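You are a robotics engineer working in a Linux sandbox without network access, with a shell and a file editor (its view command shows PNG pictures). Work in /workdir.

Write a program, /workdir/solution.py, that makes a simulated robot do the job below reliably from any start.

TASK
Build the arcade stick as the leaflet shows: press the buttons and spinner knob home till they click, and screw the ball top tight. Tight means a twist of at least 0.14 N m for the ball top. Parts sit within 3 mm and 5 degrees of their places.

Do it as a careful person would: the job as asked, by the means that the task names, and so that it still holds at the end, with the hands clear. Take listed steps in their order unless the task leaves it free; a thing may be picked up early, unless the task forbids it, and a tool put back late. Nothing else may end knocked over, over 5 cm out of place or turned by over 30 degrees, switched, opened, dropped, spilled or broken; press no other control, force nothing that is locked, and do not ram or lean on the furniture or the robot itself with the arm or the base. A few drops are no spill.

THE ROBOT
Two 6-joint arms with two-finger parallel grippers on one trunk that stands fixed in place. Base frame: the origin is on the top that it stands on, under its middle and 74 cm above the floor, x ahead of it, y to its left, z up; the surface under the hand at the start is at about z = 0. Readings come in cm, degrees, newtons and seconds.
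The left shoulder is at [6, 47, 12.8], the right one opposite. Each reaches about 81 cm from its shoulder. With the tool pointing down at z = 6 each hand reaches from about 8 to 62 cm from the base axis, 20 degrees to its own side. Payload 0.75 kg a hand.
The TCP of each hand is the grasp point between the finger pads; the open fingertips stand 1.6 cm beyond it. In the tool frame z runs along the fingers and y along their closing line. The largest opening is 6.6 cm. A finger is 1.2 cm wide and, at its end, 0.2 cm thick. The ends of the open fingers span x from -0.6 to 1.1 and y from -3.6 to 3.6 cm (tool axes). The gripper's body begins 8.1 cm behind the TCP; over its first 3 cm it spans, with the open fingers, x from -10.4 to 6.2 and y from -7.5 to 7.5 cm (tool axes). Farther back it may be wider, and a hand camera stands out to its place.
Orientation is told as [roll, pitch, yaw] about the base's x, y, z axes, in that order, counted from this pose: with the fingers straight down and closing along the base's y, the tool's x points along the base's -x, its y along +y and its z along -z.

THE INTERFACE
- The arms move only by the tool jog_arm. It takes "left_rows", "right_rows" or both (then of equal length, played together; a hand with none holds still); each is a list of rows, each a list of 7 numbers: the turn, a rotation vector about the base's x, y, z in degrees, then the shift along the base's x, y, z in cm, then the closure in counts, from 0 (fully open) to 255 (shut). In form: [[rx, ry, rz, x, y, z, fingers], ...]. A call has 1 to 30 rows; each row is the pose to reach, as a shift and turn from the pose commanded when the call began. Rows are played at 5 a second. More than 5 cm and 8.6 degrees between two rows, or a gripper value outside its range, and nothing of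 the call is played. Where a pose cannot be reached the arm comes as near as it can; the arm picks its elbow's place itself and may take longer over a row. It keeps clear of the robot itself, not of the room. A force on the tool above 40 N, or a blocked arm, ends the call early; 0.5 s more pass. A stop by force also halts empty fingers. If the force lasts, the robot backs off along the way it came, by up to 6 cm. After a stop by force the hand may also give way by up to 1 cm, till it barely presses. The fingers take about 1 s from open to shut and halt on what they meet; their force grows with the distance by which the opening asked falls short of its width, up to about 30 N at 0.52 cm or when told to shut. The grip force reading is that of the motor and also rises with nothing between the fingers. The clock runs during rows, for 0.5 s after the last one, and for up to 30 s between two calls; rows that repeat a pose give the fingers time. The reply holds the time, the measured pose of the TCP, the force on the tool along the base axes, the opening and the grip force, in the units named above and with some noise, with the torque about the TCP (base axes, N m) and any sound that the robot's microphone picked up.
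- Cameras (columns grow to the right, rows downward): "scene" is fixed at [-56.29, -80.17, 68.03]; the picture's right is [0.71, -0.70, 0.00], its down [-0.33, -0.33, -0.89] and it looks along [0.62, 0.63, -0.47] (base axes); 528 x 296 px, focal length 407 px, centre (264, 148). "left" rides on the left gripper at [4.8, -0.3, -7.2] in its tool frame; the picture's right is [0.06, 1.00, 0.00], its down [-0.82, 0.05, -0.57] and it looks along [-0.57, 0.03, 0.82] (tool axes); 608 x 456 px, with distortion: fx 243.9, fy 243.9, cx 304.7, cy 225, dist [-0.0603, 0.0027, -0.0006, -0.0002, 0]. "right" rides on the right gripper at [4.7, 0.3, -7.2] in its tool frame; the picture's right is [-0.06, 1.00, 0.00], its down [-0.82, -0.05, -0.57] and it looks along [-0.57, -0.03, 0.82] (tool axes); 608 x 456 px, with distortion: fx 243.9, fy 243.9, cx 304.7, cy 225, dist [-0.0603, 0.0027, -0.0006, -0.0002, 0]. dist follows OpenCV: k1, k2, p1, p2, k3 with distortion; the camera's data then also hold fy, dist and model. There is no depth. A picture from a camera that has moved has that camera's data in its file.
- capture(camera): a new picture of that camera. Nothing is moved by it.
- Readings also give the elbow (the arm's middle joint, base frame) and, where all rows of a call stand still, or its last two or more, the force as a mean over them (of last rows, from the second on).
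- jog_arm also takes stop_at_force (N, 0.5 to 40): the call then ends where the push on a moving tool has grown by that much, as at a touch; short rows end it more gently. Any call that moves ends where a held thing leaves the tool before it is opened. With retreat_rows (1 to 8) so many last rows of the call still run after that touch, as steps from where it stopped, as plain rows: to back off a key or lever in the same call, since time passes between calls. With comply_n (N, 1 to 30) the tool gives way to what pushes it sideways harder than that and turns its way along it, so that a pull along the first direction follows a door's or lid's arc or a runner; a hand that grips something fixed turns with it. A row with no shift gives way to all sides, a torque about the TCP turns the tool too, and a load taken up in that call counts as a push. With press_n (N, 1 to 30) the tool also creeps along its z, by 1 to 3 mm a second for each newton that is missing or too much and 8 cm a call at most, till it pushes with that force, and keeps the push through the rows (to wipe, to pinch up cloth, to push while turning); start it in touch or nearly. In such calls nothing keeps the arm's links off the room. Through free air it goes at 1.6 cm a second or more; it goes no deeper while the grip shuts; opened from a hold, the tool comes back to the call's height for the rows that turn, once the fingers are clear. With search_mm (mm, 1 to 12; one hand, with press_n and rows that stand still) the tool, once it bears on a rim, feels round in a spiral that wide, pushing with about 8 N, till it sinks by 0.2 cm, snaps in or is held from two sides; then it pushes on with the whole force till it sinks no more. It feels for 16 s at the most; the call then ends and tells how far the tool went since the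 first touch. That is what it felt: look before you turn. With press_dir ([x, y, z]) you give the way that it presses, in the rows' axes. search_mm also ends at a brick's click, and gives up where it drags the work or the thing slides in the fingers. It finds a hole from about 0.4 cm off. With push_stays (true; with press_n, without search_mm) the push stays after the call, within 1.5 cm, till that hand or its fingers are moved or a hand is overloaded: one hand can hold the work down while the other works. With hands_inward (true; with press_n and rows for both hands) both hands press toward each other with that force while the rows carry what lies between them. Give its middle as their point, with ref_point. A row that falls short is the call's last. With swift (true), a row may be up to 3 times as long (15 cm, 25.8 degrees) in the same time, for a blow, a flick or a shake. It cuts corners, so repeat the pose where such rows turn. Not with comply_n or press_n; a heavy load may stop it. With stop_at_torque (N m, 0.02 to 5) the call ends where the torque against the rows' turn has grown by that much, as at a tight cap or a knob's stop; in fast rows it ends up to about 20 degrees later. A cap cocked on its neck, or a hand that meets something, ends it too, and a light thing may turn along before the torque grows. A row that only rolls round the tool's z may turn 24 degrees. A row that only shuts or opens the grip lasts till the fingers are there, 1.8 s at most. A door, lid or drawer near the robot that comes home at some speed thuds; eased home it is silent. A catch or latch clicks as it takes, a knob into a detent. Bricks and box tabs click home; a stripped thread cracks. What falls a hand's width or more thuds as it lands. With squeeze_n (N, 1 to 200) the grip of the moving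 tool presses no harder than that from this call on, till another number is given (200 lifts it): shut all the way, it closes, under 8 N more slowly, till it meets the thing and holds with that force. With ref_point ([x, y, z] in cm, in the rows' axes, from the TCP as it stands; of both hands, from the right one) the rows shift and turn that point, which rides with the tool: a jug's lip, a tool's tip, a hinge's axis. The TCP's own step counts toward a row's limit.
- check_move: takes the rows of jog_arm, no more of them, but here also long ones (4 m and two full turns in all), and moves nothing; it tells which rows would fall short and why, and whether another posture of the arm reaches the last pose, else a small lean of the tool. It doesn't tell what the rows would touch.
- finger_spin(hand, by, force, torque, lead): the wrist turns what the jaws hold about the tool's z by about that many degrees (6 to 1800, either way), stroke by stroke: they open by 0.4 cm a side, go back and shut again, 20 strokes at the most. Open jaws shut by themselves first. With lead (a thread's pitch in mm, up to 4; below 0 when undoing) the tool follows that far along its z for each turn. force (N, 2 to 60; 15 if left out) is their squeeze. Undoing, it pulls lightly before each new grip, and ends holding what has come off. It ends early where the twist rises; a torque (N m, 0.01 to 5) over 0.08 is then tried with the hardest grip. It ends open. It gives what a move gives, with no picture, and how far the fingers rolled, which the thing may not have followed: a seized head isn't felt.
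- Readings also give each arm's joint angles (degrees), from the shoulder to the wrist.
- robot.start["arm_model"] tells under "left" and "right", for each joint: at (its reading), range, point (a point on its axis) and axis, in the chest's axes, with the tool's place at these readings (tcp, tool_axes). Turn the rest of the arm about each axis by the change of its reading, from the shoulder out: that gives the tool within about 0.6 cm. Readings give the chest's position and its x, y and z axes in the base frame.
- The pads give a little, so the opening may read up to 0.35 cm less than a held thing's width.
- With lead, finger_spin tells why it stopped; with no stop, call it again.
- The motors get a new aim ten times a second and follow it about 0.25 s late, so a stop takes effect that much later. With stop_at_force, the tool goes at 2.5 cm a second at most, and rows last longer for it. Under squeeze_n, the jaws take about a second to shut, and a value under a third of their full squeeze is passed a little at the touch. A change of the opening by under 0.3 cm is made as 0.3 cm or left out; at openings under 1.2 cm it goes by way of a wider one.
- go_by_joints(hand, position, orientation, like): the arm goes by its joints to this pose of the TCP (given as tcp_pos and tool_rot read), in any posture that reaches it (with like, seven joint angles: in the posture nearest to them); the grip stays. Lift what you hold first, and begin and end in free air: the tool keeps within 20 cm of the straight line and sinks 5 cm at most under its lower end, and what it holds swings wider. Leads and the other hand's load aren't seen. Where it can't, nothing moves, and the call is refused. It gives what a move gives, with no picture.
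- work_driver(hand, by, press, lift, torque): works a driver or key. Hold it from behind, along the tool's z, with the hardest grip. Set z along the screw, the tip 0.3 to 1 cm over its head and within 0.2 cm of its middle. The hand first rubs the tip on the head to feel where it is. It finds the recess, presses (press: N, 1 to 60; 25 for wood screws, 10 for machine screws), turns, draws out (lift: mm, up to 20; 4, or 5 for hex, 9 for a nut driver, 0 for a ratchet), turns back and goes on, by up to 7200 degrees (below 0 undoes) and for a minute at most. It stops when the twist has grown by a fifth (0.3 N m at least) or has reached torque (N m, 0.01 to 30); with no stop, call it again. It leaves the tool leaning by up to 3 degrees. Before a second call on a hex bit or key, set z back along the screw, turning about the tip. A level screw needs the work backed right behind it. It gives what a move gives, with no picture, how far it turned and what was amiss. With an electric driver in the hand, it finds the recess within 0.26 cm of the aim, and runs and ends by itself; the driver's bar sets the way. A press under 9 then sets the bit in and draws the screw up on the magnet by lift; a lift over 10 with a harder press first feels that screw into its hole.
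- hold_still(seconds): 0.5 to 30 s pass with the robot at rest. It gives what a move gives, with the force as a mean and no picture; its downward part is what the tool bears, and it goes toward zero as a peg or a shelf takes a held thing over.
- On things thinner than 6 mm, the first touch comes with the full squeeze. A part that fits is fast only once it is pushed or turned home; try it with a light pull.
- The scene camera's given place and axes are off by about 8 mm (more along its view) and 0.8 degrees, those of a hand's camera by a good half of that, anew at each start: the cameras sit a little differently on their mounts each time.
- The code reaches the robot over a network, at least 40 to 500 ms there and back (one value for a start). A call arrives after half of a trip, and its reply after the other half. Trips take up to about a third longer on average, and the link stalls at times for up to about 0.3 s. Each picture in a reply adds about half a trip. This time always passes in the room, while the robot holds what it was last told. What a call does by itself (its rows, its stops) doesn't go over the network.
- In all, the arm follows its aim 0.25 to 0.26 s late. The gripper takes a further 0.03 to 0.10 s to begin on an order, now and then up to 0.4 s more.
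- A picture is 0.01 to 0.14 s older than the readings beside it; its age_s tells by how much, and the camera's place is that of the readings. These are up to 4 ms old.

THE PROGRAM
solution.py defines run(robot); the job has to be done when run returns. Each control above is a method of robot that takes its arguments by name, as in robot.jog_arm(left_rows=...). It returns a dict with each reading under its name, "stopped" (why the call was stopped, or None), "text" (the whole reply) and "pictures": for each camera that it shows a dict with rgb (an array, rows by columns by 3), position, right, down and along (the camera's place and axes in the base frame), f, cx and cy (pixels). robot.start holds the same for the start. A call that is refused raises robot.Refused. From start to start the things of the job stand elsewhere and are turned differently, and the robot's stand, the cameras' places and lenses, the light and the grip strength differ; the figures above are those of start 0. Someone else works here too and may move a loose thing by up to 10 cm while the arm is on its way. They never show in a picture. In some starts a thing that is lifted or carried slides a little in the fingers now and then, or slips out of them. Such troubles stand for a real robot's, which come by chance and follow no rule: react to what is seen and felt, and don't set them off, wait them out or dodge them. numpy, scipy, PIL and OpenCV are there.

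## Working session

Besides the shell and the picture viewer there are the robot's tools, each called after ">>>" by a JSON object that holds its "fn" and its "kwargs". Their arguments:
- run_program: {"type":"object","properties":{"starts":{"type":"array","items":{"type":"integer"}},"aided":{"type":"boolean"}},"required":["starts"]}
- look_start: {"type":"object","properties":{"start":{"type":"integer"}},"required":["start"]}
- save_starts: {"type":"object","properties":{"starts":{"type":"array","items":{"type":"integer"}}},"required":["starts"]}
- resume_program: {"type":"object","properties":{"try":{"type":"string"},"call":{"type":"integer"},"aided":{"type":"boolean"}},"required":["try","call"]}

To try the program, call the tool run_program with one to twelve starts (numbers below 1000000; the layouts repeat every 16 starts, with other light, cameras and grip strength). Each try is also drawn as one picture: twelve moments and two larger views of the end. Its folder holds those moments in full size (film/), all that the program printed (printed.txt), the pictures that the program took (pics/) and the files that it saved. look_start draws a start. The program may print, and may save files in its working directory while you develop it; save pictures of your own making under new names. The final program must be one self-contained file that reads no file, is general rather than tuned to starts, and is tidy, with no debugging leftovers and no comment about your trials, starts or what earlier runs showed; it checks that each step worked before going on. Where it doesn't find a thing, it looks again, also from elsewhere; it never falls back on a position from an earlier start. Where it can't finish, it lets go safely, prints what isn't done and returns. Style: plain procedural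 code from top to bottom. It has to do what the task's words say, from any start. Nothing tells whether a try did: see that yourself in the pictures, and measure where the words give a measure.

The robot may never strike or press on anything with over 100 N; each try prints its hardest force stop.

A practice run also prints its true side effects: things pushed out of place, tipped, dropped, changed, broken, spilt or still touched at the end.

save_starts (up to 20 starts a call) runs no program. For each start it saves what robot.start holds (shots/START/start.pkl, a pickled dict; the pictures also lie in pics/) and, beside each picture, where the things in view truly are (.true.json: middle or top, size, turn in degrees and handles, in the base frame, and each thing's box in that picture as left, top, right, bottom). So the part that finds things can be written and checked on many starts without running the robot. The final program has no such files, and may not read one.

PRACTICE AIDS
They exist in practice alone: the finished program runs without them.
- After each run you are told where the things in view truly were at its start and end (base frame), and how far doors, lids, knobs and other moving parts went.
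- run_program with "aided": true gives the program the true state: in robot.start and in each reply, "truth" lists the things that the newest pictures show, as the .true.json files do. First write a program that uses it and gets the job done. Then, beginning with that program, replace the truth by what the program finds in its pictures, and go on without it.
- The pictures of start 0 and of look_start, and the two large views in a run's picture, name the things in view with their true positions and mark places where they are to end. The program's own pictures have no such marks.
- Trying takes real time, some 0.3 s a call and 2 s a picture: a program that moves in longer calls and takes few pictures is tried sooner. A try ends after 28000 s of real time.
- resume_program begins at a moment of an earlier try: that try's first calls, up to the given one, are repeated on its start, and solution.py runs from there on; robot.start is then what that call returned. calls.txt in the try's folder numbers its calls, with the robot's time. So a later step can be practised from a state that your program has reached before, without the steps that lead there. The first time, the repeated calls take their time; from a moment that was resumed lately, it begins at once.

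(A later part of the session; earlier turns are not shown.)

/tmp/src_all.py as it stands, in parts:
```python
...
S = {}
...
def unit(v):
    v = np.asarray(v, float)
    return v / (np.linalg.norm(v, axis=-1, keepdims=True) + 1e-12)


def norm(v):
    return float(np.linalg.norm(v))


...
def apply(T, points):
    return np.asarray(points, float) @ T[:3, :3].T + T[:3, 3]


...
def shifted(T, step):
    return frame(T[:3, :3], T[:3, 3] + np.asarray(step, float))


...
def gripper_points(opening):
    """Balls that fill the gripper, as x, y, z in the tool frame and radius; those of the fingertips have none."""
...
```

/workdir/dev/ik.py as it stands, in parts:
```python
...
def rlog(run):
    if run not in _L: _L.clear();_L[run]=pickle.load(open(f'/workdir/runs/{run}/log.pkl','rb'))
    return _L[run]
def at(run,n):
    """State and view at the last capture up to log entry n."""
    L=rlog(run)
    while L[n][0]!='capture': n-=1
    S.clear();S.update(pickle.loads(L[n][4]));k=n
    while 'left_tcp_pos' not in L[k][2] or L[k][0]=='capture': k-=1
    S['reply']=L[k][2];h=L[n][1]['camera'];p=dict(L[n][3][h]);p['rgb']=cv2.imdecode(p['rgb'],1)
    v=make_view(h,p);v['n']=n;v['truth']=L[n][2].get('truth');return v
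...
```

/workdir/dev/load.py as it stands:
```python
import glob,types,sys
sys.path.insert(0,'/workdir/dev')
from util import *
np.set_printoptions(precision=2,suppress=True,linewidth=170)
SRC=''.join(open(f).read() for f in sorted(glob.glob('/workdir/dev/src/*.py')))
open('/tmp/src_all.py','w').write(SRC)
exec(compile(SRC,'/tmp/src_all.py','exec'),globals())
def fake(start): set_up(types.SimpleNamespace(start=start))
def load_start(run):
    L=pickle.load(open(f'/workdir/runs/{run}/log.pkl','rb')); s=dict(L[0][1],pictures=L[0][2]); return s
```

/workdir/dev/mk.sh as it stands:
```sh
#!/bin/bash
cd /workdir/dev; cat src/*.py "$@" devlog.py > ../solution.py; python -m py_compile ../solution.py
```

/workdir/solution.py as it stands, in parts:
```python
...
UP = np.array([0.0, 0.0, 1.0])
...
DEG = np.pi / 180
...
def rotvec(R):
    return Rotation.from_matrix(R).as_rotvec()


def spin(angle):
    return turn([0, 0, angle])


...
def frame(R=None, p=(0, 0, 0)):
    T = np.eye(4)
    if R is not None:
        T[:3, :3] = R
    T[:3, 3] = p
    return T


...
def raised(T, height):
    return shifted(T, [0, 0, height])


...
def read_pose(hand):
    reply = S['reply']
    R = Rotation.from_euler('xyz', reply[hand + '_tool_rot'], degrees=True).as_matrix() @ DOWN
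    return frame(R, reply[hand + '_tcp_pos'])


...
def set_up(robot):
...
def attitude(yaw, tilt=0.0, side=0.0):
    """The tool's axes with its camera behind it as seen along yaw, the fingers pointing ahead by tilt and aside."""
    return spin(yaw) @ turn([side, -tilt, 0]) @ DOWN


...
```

```bash
cd /workdir/dev; ./sy 020_start1 380 396 200 | grep -v -E 'keep_case_in_sight ok|choose|see_seated'; python - <<'EOF'
from ik import *
def dump(run,a,b):
    L=rlog(run)
    for n in range(a,b):
        name,kw,r=L[n][:3]
        h='left' if 'left_rows' in kw else 'right'
        if name=='jog_arm': print(n,len(kw[h+'_rows']),np.array(kw[h+'_rows'][-1]).round(1),r[h+'_tcp_pos'],r[h+'_tool_rot'],r[h+'_contact_force'],r[h+'_opening'],r['stopped'] and r['stopped'][:30])
dump('020_start1',383,396)
dump('020_start10',232,237)
EOF
./sy 020_start14 1007 1075 130 | grep -v -E 'keep_case_in_sight ok|see_seated' | head -32
```

```text
380 press_home OK
380 do_step ===== OK (small, white, (back, 0))
380 plan_carry (left, tilt, 7, 7, side, -0.3, roll, 25, 21, array([14. , -6. , 0. , 0.11])) 8.0
391 pick_up OK 2.52 orange small [49.2 2.9 1.2] L0 up1.00 m0.80 s16 v1.0 (small, [48.2, 3.6, 4.3], 2)
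392 travel FAIL left [14.32 -5.92 6.46] [49.25 3.06 10.84]
393 travel FAIL left [19.93 15.86 6.72] [49.45 2.85 12.61]
393 plan_carry (left, tilt, 7, 7, side, 0.0, roll, -2, 4, array([12. , -6. , 0. , 0.12])) 2.4
 394 {} heard: thud
384 3 [-1.  -0.  -0.1  0.3 -0.2 -1.2 92. ] [49.23, 4.18, 5.93] [-12.9, -4.7, -18.8] [-0.9, 1.9, 0.5] 4.2 None
385 4 [ 0.   0.   0.  -0.1  0.1 -1.8 92. ] [49.32, 4.17, 4.24] [-13.0, -4.9, -18.8] [0.8, -0.2, 0.9] 4.2 None
386 2 [ 0.   0.   0.  -0.2  0.1 -1.  92. ] [49.15, 4.31, 3.08] [-12.9, -4.8, -18.8] [1.5, -0.3, 2.1] 4.2 None
387 1 [ 0.   0.   0.  -0.  -0.1 -0.3 92. ] [49.13, 4.35, 2.79] [-12.9, -4.8, -18.7] [-1.3, 0.7, 2.0] 4.2 None
388 1 [ 0.   0.   0.  -0.  -0.1 -0.3 92. ] [49.12, 4.27, 2.61] [-12.9, -4.8, -18.7] [-0.3, 0.9, 1.6] 4.2 None
389 6 [  0.   0.   0.   0.   0.   0. 253.] [49.07, 4.21, 2.6] [-13.2, -4.7, -18.6] [-0.6, 0.2, 4.9] 2.52 None
390 6 [  0.    0.    0.    0.    0.    3.5 253. ] [48.99, 4.3, 4.4] [-12.7, -3.4, -18.6] [-0.9, 0.6, -1.1] 2.52 None
391 3 [  0.    0.    0.    0.    0.    1.7 253. ] [48.97, 4.29, 5.62] [-12.5, -3.1, -18.7] [1.1, -0.8, -2.1] 2.52 None
392 27 [ -1.4  -0.5 -40.8 -34.3  -9.1   0.6 253. ] [49.1, 4.18, 10.57] [-12.4, -3.0, -18.5] [2.0, -1.2, -2.4] 2.52 None
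393 24 [ 10.  -10.1 -40.3 -29.1  12.9  -4.  253. ] [49.32, 3.96, 12.31] [-13.3, -5.1, -18.4] [1.2, -1.0, -1.1] 2.52 None
394 16 [ 13.   -6.1 -20.3 -20.1  25.5  -4.6  92. ] [28.99, 29.57, 8.93] [0.9, -4.3, -39.9] [-0.6, -0.3, 1.5] 4.22 None
232 1 [ 0.   0.   0.   0.1  0.  -0.2 69. ] [39.64, -40.38, 2.6] [-3.6, 27.6, 173.5] [0.4, 0.1, 1.7] 4.78 None
233 6 [  0.   0.   0.   0.   0.   0. 253.] [39.69, -40.4, 2.62] [-3.5, 27.9, 173.6] [1.0, 0.2, 1.6] 3.17 None
234 6 [  0.    0.    0.    0.    0.    3.5 253. ] [39.1, -40.55, 5.12] [-3.1, 26.7, 173.5] [-0.2, 0.2, -2.5] 3.17 None
235 30 [ 45.5  66.5 -45.8   8.1  -2.2   2.4 253. ] [37.92, -40.46, 7.47] [-4.1, 26.9, 173.1] [2.4, 0.9, -1.6] 0.0 stopped in row 5 (right hand):
236 30 [  39.3   12.4 -160.5   -6.    -0.3   12.9    0. ] [32.07, -40.9, 20.27] [3.5, 1.1, 10.0] [-1.9, 0.3, -0.8] 6.59 None
1007 press_home OK
1007 do_step ===== OK (small, orange, (back, 2))
1007 choose (small, white, (back, 3)) white small [19.4 54.3 1.2] L0 up1.00 m0.96 s7 v0.5
1007 plan_carry (left, tilt, 7, 7, side, 0.0, roll, 1, -22, None) 1.3
1018 pick_up FAIL 4.25 None (small, [17.8, 55.0, 1.2], 0)
1018 choose (small, white, (back, 3)) white small [19.3 54.5 1.4] L0 up1.00 m0.85 s15 v1.0
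1018 plan_carry (left, tilt, 7, 7, side, 0.0, roll, 1, -22, None) 1.3
1028 pick_up FAIL 4.18 None (small, [17.8, 55.0, 1.2], 0)
1028 choose (small, white, (back, 3)) white small [19.3 54.4 1.5] L0 up1.00 m0.95 s16 v1.0
1028 plan_carry (left, tilt, 7, 7, side, 0.0, roll, 1, -22, None) 1.3
1038 pick_up FAIL 4.21 None (small, [17.8, 55.0, 1.2], 0)
1038 choose (small, white, (back, 3)) white small [19.3 54.5 1.4] L0 up1.00 m0.84 s16 v1.0
1038 plan_carry (left, tilt, 7, 7, side, 0.0, roll, 1, -22, None) 1.3
1048 pick_up FAIL 4.25 None (small, [17.8, 55.0, 1.2], 0)
1048 choose (small, white, (back, 3)) white small [19.3 54.5 1.4] L0 up1.00 m0.89 s16 v1.0
1048 plan_carry (left, tilt, 7, 7, side, 0.0, roll, 1, -22, None) 1.3
1058 pick_up FAIL 4.18 None (small, [17.8, 55.0, 1.2], 0)
1058 choose (small, white, (back, 3)) white small [19.3 54.4 1.4] L0 up1.00 m0.91 s16 v1.0
1058 plan_carry (left, tilt, 7, 7, side, 0.0, roll, 1, -22, None) 1.3
1068 pick_up FAIL 4.21 None (small, [17.8, 55.0, 1.2], 0)
1068 choose (small, white, (back, 3)) white small [19.3 54.4 1.4] L0 up1.00 m0.93 s16 v1.0
1068 plan_carry (left, tilt, 7, 7, side, 0.0, roll, 1, -22, None) 1.3
```

```bash
cd /workdir/dev; cat >> ik.py <<'EOF'
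def dump(run,a,b):
    L=rlog(run)
    for n in range(a,b):
        name,kw,r=L[n][:3]
        h='left' if 'left_rows' in kw else 'right'
        if name=='jog_arm': print(n,len(kw[h+'_rows']),np.array(kw[h+'_rows'][-1]).round(1),r[h+'_tcp_pos'],r[h+'_tool_rot'],r[h+'_contact_force'],r[h+'_opening'],(r['stopped'] or '')[:30])
EOF
python - <<'EOF'
from ik import *
L=rlog('020_start1');print([l for l in L[392][2]['text'].split('\n') if not l.startswith(('right','chest','truth'))]);print(L[392][2]['time_s']-L[391][2]['time_s'],[k for k in L[392][2] if not k.startswith(('left','right'))])
print(np.array(L[392][1]['left_rows'])[:12,:6].round(1));print(np.diff([l[2]['time_s'] for l in L[391:395]]))
at('020_start1',383);print(S['links'])
dump('020_start14',1008,1020);L=rlog('020_start14');print(L[1016][2]['left_joint angles'],[l for l in L[1015][2]['text'].split('\n') if not l.startswith(('right','left_','chest','truth'))])
EOF
```

```text
['time_s: 801.8', 'left_tcp_pos: [49.1, 4.18, 10.57]', 'left_tool_rot: [-12.4, -3.0, -18.5]', 'left_contact_force: [2.0, -1.2, -2.4]', 'left_moment: [0.01, 0.1, 0.0]', 'left_opening: 2.52', 'left_gripper_force: 32.6', 'left_joint angles: [41.5, 60.5, 0.0, 14.8, 10.4, 97.0, 24.5]', 'left_elbow: [27.81, 27.78, 22.41]', 'left hand out of reach, approached as far as the arm can: row 2 (row 2: the arm is stretched; short by 1.3 cm and 0.0 degrees)', "left joints allow a turn about the tool's z of: [200.0, -150.0]"]
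1.2999999999999545 ['stopped', 'text', 'time_s', 'chest position', 'chest axes', 'truth']
[[  0.   -0.    0.2   0.   -0.    3. ]
 [  0.1  -0.1   0.5   0.1  -0.    6. ]
 [  0.1  -0.1   0.5   0.1  -0.    6. ]
 [  0.   -0.    0.   -2.1   2.1   6. ]
 [ -0.1   0.   -0.1  -4.2   4.2   6. ]
 [ -0.1   0.1  -0.2  -6.3   6.2   6. ]
 [ -0.2   0.1  -0.3  -8.4   8.3   6. ]
 [ -0.2   0.2  -0.4 -10.5  10.4   6. ]
 [ -0.3   0.2  -0.5 -12.6  12.4   6. ]
 [ -0.3   0.2  -0.5 -12.6  12.4   6. ]
 [ -0.4   0.1  -5.  -14.8  10.4   6. ]
 [ -0.5   0.   -9.4 -17.1   8.5   6. ]]
[1.3 1.2 4.6]
(30.584736389251418, 29.99964333121313, 19.97205297409358)
1008 30 [  2.1  -4.2 100.8 -24.   42.8   4.2  92. ] [18.16, 54.3, 17.67] [4.1, -5.7, 28.9] [2.2, 0.8, 0.3] 4.25 
1009 4 [-0.2 -0.1 -0.9  0.  -0.1 -8.  92. ] [18.0, 54.24, 9.71] [3.8, -5.6, 28.5] [-1.1, 0.3, 1.9] 4.25 
1011 7 [-1.7  1.4  0.2 -0.3  0.5 -3.8 92. ] [17.59, 54.68, 5.95] [3.0, -3.6, 28.7] [-0.1, -0.7, 1.4] 4.25 
1012 3 [ 0.   0.   0.   0.1 -0.2 -1.4 92. ] [17.66, 54.63, 4.83] [3.1, -3.6, 28.9] [-0.2, -0.2, 1.7] 4.25 
1013 2 [-0.6 -0.1 -0.7  0.  -0.1 -1.2 92. ] [17.66, 54.63, 4.81] [3.1, -3.6, 28.9] [-0.3, 0.3, 1.8] 4.25 
1014 3 [-0.6 -0.1 -0.7  0.  -0.1 -1.6 92. ] [17.64, 54.62, 4.8] [3.1, -3.6, 28.9] [0.0, -0.3, 0.7] 4.25 
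1015 4 [-0.6 -0.1 -0.7  0.  -0.1 -1.8 92. ] [17.63, 54.61, 4.79] [3.1, -3.6, 28.9] [0.3, 0.5, 1.1] 4.25 
1016 6 [  0.   0.   0.   0.   0.   0. 253.] [17.6, 54.56, 4.73] [3.1, -3.3, 28.9] [-0.4, 0.4, 0.8] 0.0 
1017 6 [ 0.  0.  0.  0.  0.  0. 92.] [17.58, 54.54, 4.71] [3.3, -3.3, 28.9] [1.9, 0.5, 0.3] 4.25 
1018 8 [ 0.   0.   0.   0.   0.   4.5 92. ] [17.32, 54.44, 8.86] [3.1, -2.8, 28.8] [0.1, 0.5, -2.5] 4.25 
1019 14 [-0.1 -0.7 -0.2  0.3  0.1 -0.9 92. ] [17.92, 54.71, 8.49] [2.6, -4.1, 28.5] [-0.6, 0.7, 1.5] 4.25 
[-28.7, -35.8, 0.0, 158.0, -3.8, 54.6, 2.4] ['time_s: 2097.6', "left hand out of reach, approached as far as the arm can: row 1 (row 1: the arm would meet the robot's body; short by 0.5 cm and 0.0 degrees)", "left joints allow a turn about the tool's z of: [0.0, -10.0]"]
```

```bash
cd /workdir/dev; cat > x11.py <<'EOF'
def run(robot):
    set_up(robot); out=[]; h='left'; start=read_pose(h)
    def row(T): return [*map(float, rotvec(T[:3,:3]@start[:3,:3].T)/DEG), *map(float, T[:3,3]-start[:3,3]), 90]
    def probe(tag,a,b):
        try: t=robot.check_move(left_rows=[row(raised(a,8)),row(a),row(b)])['text']
        except Exception as e: t='EXC '+str(e)
        out.append((tag,a,b,t))
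    sh=S['shoulder'][h]*[1,1,0]
    for az in (0,-60):
      d=spin(az*DEG)@[1,0,0]
      for z in (3,10):
        for yaw in (0,45,90,135):
          for tilt in (-30,-15,0,15):
            R=attitude((az+yaw)*DEG,tilt*DEG)
            probe(('base',az,z,yaw,tilt),frame(R,sh+32*d+z*UP),frame(R,sh+6*d+z*UP))
    for az in (-30,0,40,80):
      d=spin(az*DEG)@[1,0,0]
      for z in (3,20):
        for yaw in (-200,-150,-110,-80,-40,10):
          for tilt in (0,20):
            R=attitude(yaw*DEG,tilt*DEG)
            probe(('pole',az,z,yaw,tilt),frame(R,[20,12,z] if az<50 else [10,22,z]),frame(R,3*d+z*UP))
    __import__('pickle').dump((out,dict(robot.start,pictures={c:dict(p,rgb=None) for c,p in robot.start['pictures'].items()})),open('probe.pkl','wb'))
EOF
cat src/*.py x11.py > ../solution.py
```

```text
(no output)
```

>>> {"fn": "run_program", "kwargs": {"starts": [14], "aided": true}}

```text
start 14: the program ran to its end; ended at 34 s after 160 calls; force stops 0; side effects: none; picture: runs/021_start14/film.png
truly, at the start (base frame, cm): arcade stick case middle [34.5, 17.2, 4.6], turned -89.0 degrees; shaft sleeve middle [37.8, 59.9, 1.3], turned 151.0 degrees; dust washer middle [37.2, 46.0, 2.1], turned -91.0 degrees; large arcade button middle [38.5, -6.9, 1.2], turned -84.0 degrees; large arcade button middle [41.9, -14.1, 1.2], turned -176.0 degrees; large arcade button middle [12.4, 12.0, 1.2], turned 150.0 degrees; large arcade button middle [33.0, -14.6, 1.2], turned 78.0 degrees; large arcade button middle [16.6, -24.8, 1.2], turned -124.0 degrees; large arcade button middle [47.9, -3.1, 1.2], turned -117.0 degrees; large arcade button middle [14.4, -6.5, 1.2], turned 111.0 degrees; large arcade button middle [8.4, 6.3, 1.2],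 turned 3.0 degrees; small arcade button middle [17.8, 55.0, 1.2], turned 127.0 degrees; small arcade button middle [44.6, 58.2, 1.2], turned 164.0 degrees; small arcade button middle [46.4, 40.0, 1.2], turned -175.0 degrees; small arcade button middle [53.0, 47.9, 1.2], turned 108.0 degrees; spinner knob middle [19.5, 42.9, 0.9], turned -12.0 degrees
truly, at the end (base frame, cm): arcade stick case middle [34.5, 17.2, 4.6], turned -89.0 degrees; shaft sleeve middle [37.8, 59.9, 1.3], turned 151.0 degrees; dust washer middle [37.2, 46.0, 2.1], turned -91.0 degrees; large arcade button middle [38.5, -6.9, 1.2], turned -84.0 degrees; large arcade button middle [41.9, -14.1, 1.2], turned -176.0 degrees; large arcade button middle [12.4, 12.0, 1.2], turned 150.0 degrees; large arcade button middle [33.0, -14.6, 1.2], turned 78.0 degrees; large arcade button middle [16.6, -24.8, 1.2], turned -124.0 degrees; large arcade button middle [47.9, -3.1, 1.2], turned -117.0 degrees; large arcade button middle [14.4, -6.5, 1.2], turned 111.0 degrees; large arcade button middle [8.4, 6.3, 1.2], turned 3.0 degrees; small arcade button middle [17.8, 55.0, 1.2], turned 127.0 degrees; small arcade button middle [44.6, 58.2, 1.2], turned 164.0 degrees; small arcade button middle [46.4, 40.0, 1.2], turned -175.0 degrees; small arcade button middle [53.0, 47.9, 1.2], turned 108.0 degrees; spinner knob middle [19.5, 42.9, 0.9], turned -12.0 degrees
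```

```bash
cd /workdir/dev; ./mk.sh; python - <<'EOF'
import pickle
out,start=pickle.load(open('/workdir/runs/021_start14/probe.pkl','rb'))
for k in (0,2,10,70,90): print(out[k][0],out[k][3][:600],'\n')
print(start['arm_model']['left']['range'])
EOF
```

```text
('base', 0, 3, 0, -30) left hand would fall short: row 3 (row 3: the arm would meet the robot's body; short by 6.5 cm and 0.0 degrees; no clear posture reaches the last pose from here) 

('base', 0, 3, 0, 0) left hand would fall short: row 3 (row 3: the arm would meet the robot's body; short by 7.9 cm and 0.0 degrees; no clear posture reaches the last pose from here) 

('base', 0, 3, 90, 0) left hand would fall short: row 3 (row 3: the arm would meet the robot's body; short by 11.3 cm and 0.0 degrees; no clear posture reaches the last pose from here) 

('pole', -30, 3, -80, 0) left hand would fall short: row 3 (row 3: the arm would meet the robot's body; short by 8.7 cm and 0.0 degrees; no clear posture reaches the last pose from here) 

('pole', 0, 3, -150, 0) left hand would fall short: row 3 (row 3: the arm would meet the robot's body; short by 9.2 cm and 0.0 degrees; no clear posture reaches the last pose from here) 

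[[-175.0, 175.0], [-104.0, 70.0], [0.0, 0.0], [2.0, 178.0], [-175.0, 175.0], [-105.0, 126.0], [-175.0, 175.0]]
```

```bash
cd /workdir/dev; cat > t25.py <<'EOF'
from ik import *
import re
out,start=pickle.load(open('/workdir/runs/021_start14/probe.pkl','rb'));fake(start)
B=[]
for tag,a,b,t in out:
    m=re.findall(r'row (\d): ([^;]*); short by ([\d.]+) cm and ([\d.]+)',t)
    if not m or m[0][0]!='3': print(tag,t[:110]) if '-v' in sys.argv else 0;continue
    T=shifted(b,unit(a[:3,3]-b[:3,3])*float(m[0][2]));B.append((tag,T,m[0][1],float(m[0][3])))
if __name__=='__main__':
  balls=gripper_points(4.2);sh=S['shoulder']['left']
  rows={}
  for tag,T,why,deg in B:
    p=apply(T,balls[:,:3]);c=sh[:2] if tag[0]=='base' else np.zeros(2)
    d=np.hypot(*(p[:,:2]-c).T)-balls[:,3];k=d.argmin()
    rows.setdefault(tag[:4],[]).append('%s r%.0f d%.1f z%.0f%s'%(tag[4],norm(T[:2,3]-c),d[k],p[k,2],'' if 'body' in why else '!'))
  for k,x in rows.items():
    if k[0]=='base' and k[1]==0: print(k[2:],' | '.join(x))
  ks=[k for k in rows if k[0]=='pole']
  for az in (-30,0,40,80):
    for z in (3,20): print(az,z,' | '.join('%d: '%k[3]+rows[k][0][2:] for k in ks if k[1:3]==(az,z)))
EOF
python t25.py
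```

```text
(3, 0) -30 r12 d9.2 z12 | -15 r12 d7.0 z11 | 0 r14 d6.3 z10 | 15 r15 d4.4 z22
(3, 45) -30 r15 d11.2 z12 | -15 r16 d10.4 z12 | 0 r17 d9.1 z12 | 15 r18 d7.5 z14
(3, 90) -30 r17 d9.1 z12 | -15 r17 d8.8 z15 | 0 r17 d8.8 z12 | 15 r17 d8.6 z12
(3, 135) -30 r20 d6.8 z11 | -15 r18 d6.1 z13 | 0 r17 d7.4 z12 | 15 r16 d8.3 z14
(10, 0) -30 r8 d4.7 z19 | -15 r11 d5.5 z18 | 0 r12 d4.3 z17 | 15 r12 d0.9 z29
(10, 45) -30 r10 d6.3 z19 | -15 r13 d7.7 z19 | 0 r14 d6.0 z19 | 15 r14 d3.3 z21
(10, 90) -30 r11 d3.2 z19 | -15 r11 d2.6 z22 | 0 r11 d2.2 z19 | 15 r14 d5.6 z19
(10, 135) -30 r13 d0.9 z15 | -15 r10 d-1.1 z17 | 0 r10 d0.8 z19 | 15 r11 d4.2 z21
-30 3 -150: r12 d0.5 z12 | -110: r9 d-0.0 z12 | -80: r10 d1.5 z12 | -40: r10 d1.1 z12 | 10: r8 d0.1 z10
-30 20 -110: r4 d-1.9 z36 | -80: r4 d-1.9 z36 | 10:  r5 d-5.0 z35
0 3 -150: r12 d0.5 z12 | -110: r9 d0.2 z12 | -80: r10 d1.5 z12 | -40: r10 d1.1 z12 | 10: r8 d-0.1 z10
0 20 -110: r3 d-2.2 z36 | -80: r4 d-2.0 z36 | -40:  r4 d-1.2 z35 | 10:  r6 d-4.8 z35
40 3 -150: r12 d0.4 z12 | -110: r8 d0.5 z12 | -80: r10 d1.0 z12 | -40: r10 d1.5 z12 | 10: r8 d-0.1 z10
40 20 -150: r6 d-0.1 z29 | -80: r4 d-1.5 z36 | -40: r3 d-2.0 z36 | 10:  r6 d-3.0 z35
80 3 -150: r9 d0.9 z12 | -110: r13 d1.2 z12 | -80: r7 d0.1 z12 | -40: r10 d1.5 z12 | 10: r10 d1.2 z12
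80 20 -150: r9 d0.8 z29 | -80: r5 d-1.4 z29 | -40: r6 d-0.8 z29 | 10: r4 d-1.7 z36
```

```bash
cd /workdir/dev; for r in "95 121" "313 339" "381 394" "545 558"; do ./sy 020_start4 $r 112 | grep -E 'see_held|search|enter|plan_c|pick_up'; echo; done; grep -h -c 'enter OK' ../runs/020*/say.txt
```

```text
97 pick_up OK 3.17 yellow large [ 20.6 -31. 1.1] L0 up1.00 m1.00 s14 v1.0 (large, [20.0, -31.2, 4.1], 1)
99 see_held ok [0.98 0.98] [ 0.32 -0. 1.02] lean 0.5 (large, [37.5, -16.0, 10.2], 2)
102 see_held ok [0.9 0.89] [ 0.34 -0.01 0.93] lean 0.5 (large, [37.2, -16.1, 7.7], 2)
 106 {press_n: 4, search_mm: 3} went: [0.13, -0.46, -0.53] stop: it sank and bears again, or is held from two si
107 see_held ok [0.65 0.91] [0.34 0. 0.95] lean 18.5 (large, [37.3, -16.4, 6.3], 15)
107 enter FAIL [-0.31 0.17 18.5 ]
111 see_held ok [0.88 0.79] [ 0.35 -0. 0.91] lean 2.8 (large, [37.6, -15.8, 11.3], 0)
114 see_held ok [0.88 0.87] [ 0.35 -0. 0.93] lean 0.5 (large, [37.3, -16.1, 7.6], 3)
 118 {press_n: 4, search_mm: 3} went: [0.04, -0.17, 0.0]
119 see_held ok [0.7 0.76] [ 0.31 -0.01 0.98] lean 0.8 (large, [37.3, -16.2, 5.8], 9)
119 enter OK [-0.91 0.25 0.82]

315 pick_up OK 3.17 red large [ 20.4 -41.8 1. ] L0 up1.00 m0.89 s15 v1.0 (large, [19.6, -41.8, 4.1], 1)
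317 see_held ok [0.98 0.96] [ 0.37 -0.01 0.98] lean 0.8 (large, [33.2, -23.4, 10.4], 1)
320 see_held ok [0.9 0.95] [ 0.38 -0. 1.03] lean 1.0 (large, [32.6, -23.4, 7.8], 1)
 324 {press_n: 4, search_mm: 3} went: [-0.18, -0.27, -0.22]
325 see_held ok [0.59 0.82] [ 0.4 -0.01 0.96] lean 19.8 (large, [32.9, -23.4, 6.7], 15)
325 enter FAIL [-0.06 0.67 19.78]
328 see_held ok [0.82 0.82] [ 0.41 -0. 0.93] lean 1.7 (large, [33.1, -23.3, 11.0], 3)
331 see_held ok [0.88 0.87] [ 0.4 -0.01 0.91] lean 0.2 (large, [32.7, -23.4, 7.8], 5)
 335 {press_n: 4, search_mm: 3} went: [0.03, -0.06, -0.86] stop: it sank and bears again, or is held from two si
336 see_held ok [0.77 0.8 ] [ 0.41 -0. 0.8 ] lean 1.0 (large, [32.7, -23.5, 5.9], 1)
336 enter OK [-0.81 0.04 1.01]

383 pick_up OK 2.56 white small [16.4 0.3 1.3] L0 up1.00 m0.88 s16 v1.0 (small, [16.2, 0.0, 4.7], 2)
385 see_held ok [0.81 0.8 ] [ 0.26 -0.01 1.05] lean 1.6 (small, [43.0, -12.3, 11.4], 2)
388 see_held ok [0.83 0.81] [ 0.28 -0.01 0.95] lean 0.7 (small, [42.7, -12.5, 7.8], 0)
 392 {press_n: 4, search_mm: 3} went: [-0.14, -0.4, -0.58] stop: it sank and bears again, or is held from two si
393 see_held ok [0.64 0.8 ] [ 0.3 -0. 0.92] lean 13.2 (small, [42.7, -12.8, 6.3], 14)
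393 enter FAIL [-0.28 0.14 13.21]

546 pick_up OK 2.56 white small [12. -6.2 1.3] L0 up1.00 m0.86 s15 v1.0 (small, [11.6, -6.6, 4.6], 2)
549 see_held ok [0.88 0.87] [ 0.3 -0.01 1.22] lean 1.6 (small, [42.5, -23.1, 11.0], 2)
552 see_held ok [0.88 0.88] [0.3 0. 1.18] lean 0.2 (small, [42.5, -23.8, 7.6], 1)
 556 {press_n: 4, search_mm: 3} went: [-0.11, 0.51, -0.62]
557 see_held ok [0.53 0.71] [ 0.35 -0. 1.09] lean 16.0 (small, [42.5, -23.5, 6.3], 17)
557 enter FAIL [-0.24 0.09 16. ]

10
15
11
15
```

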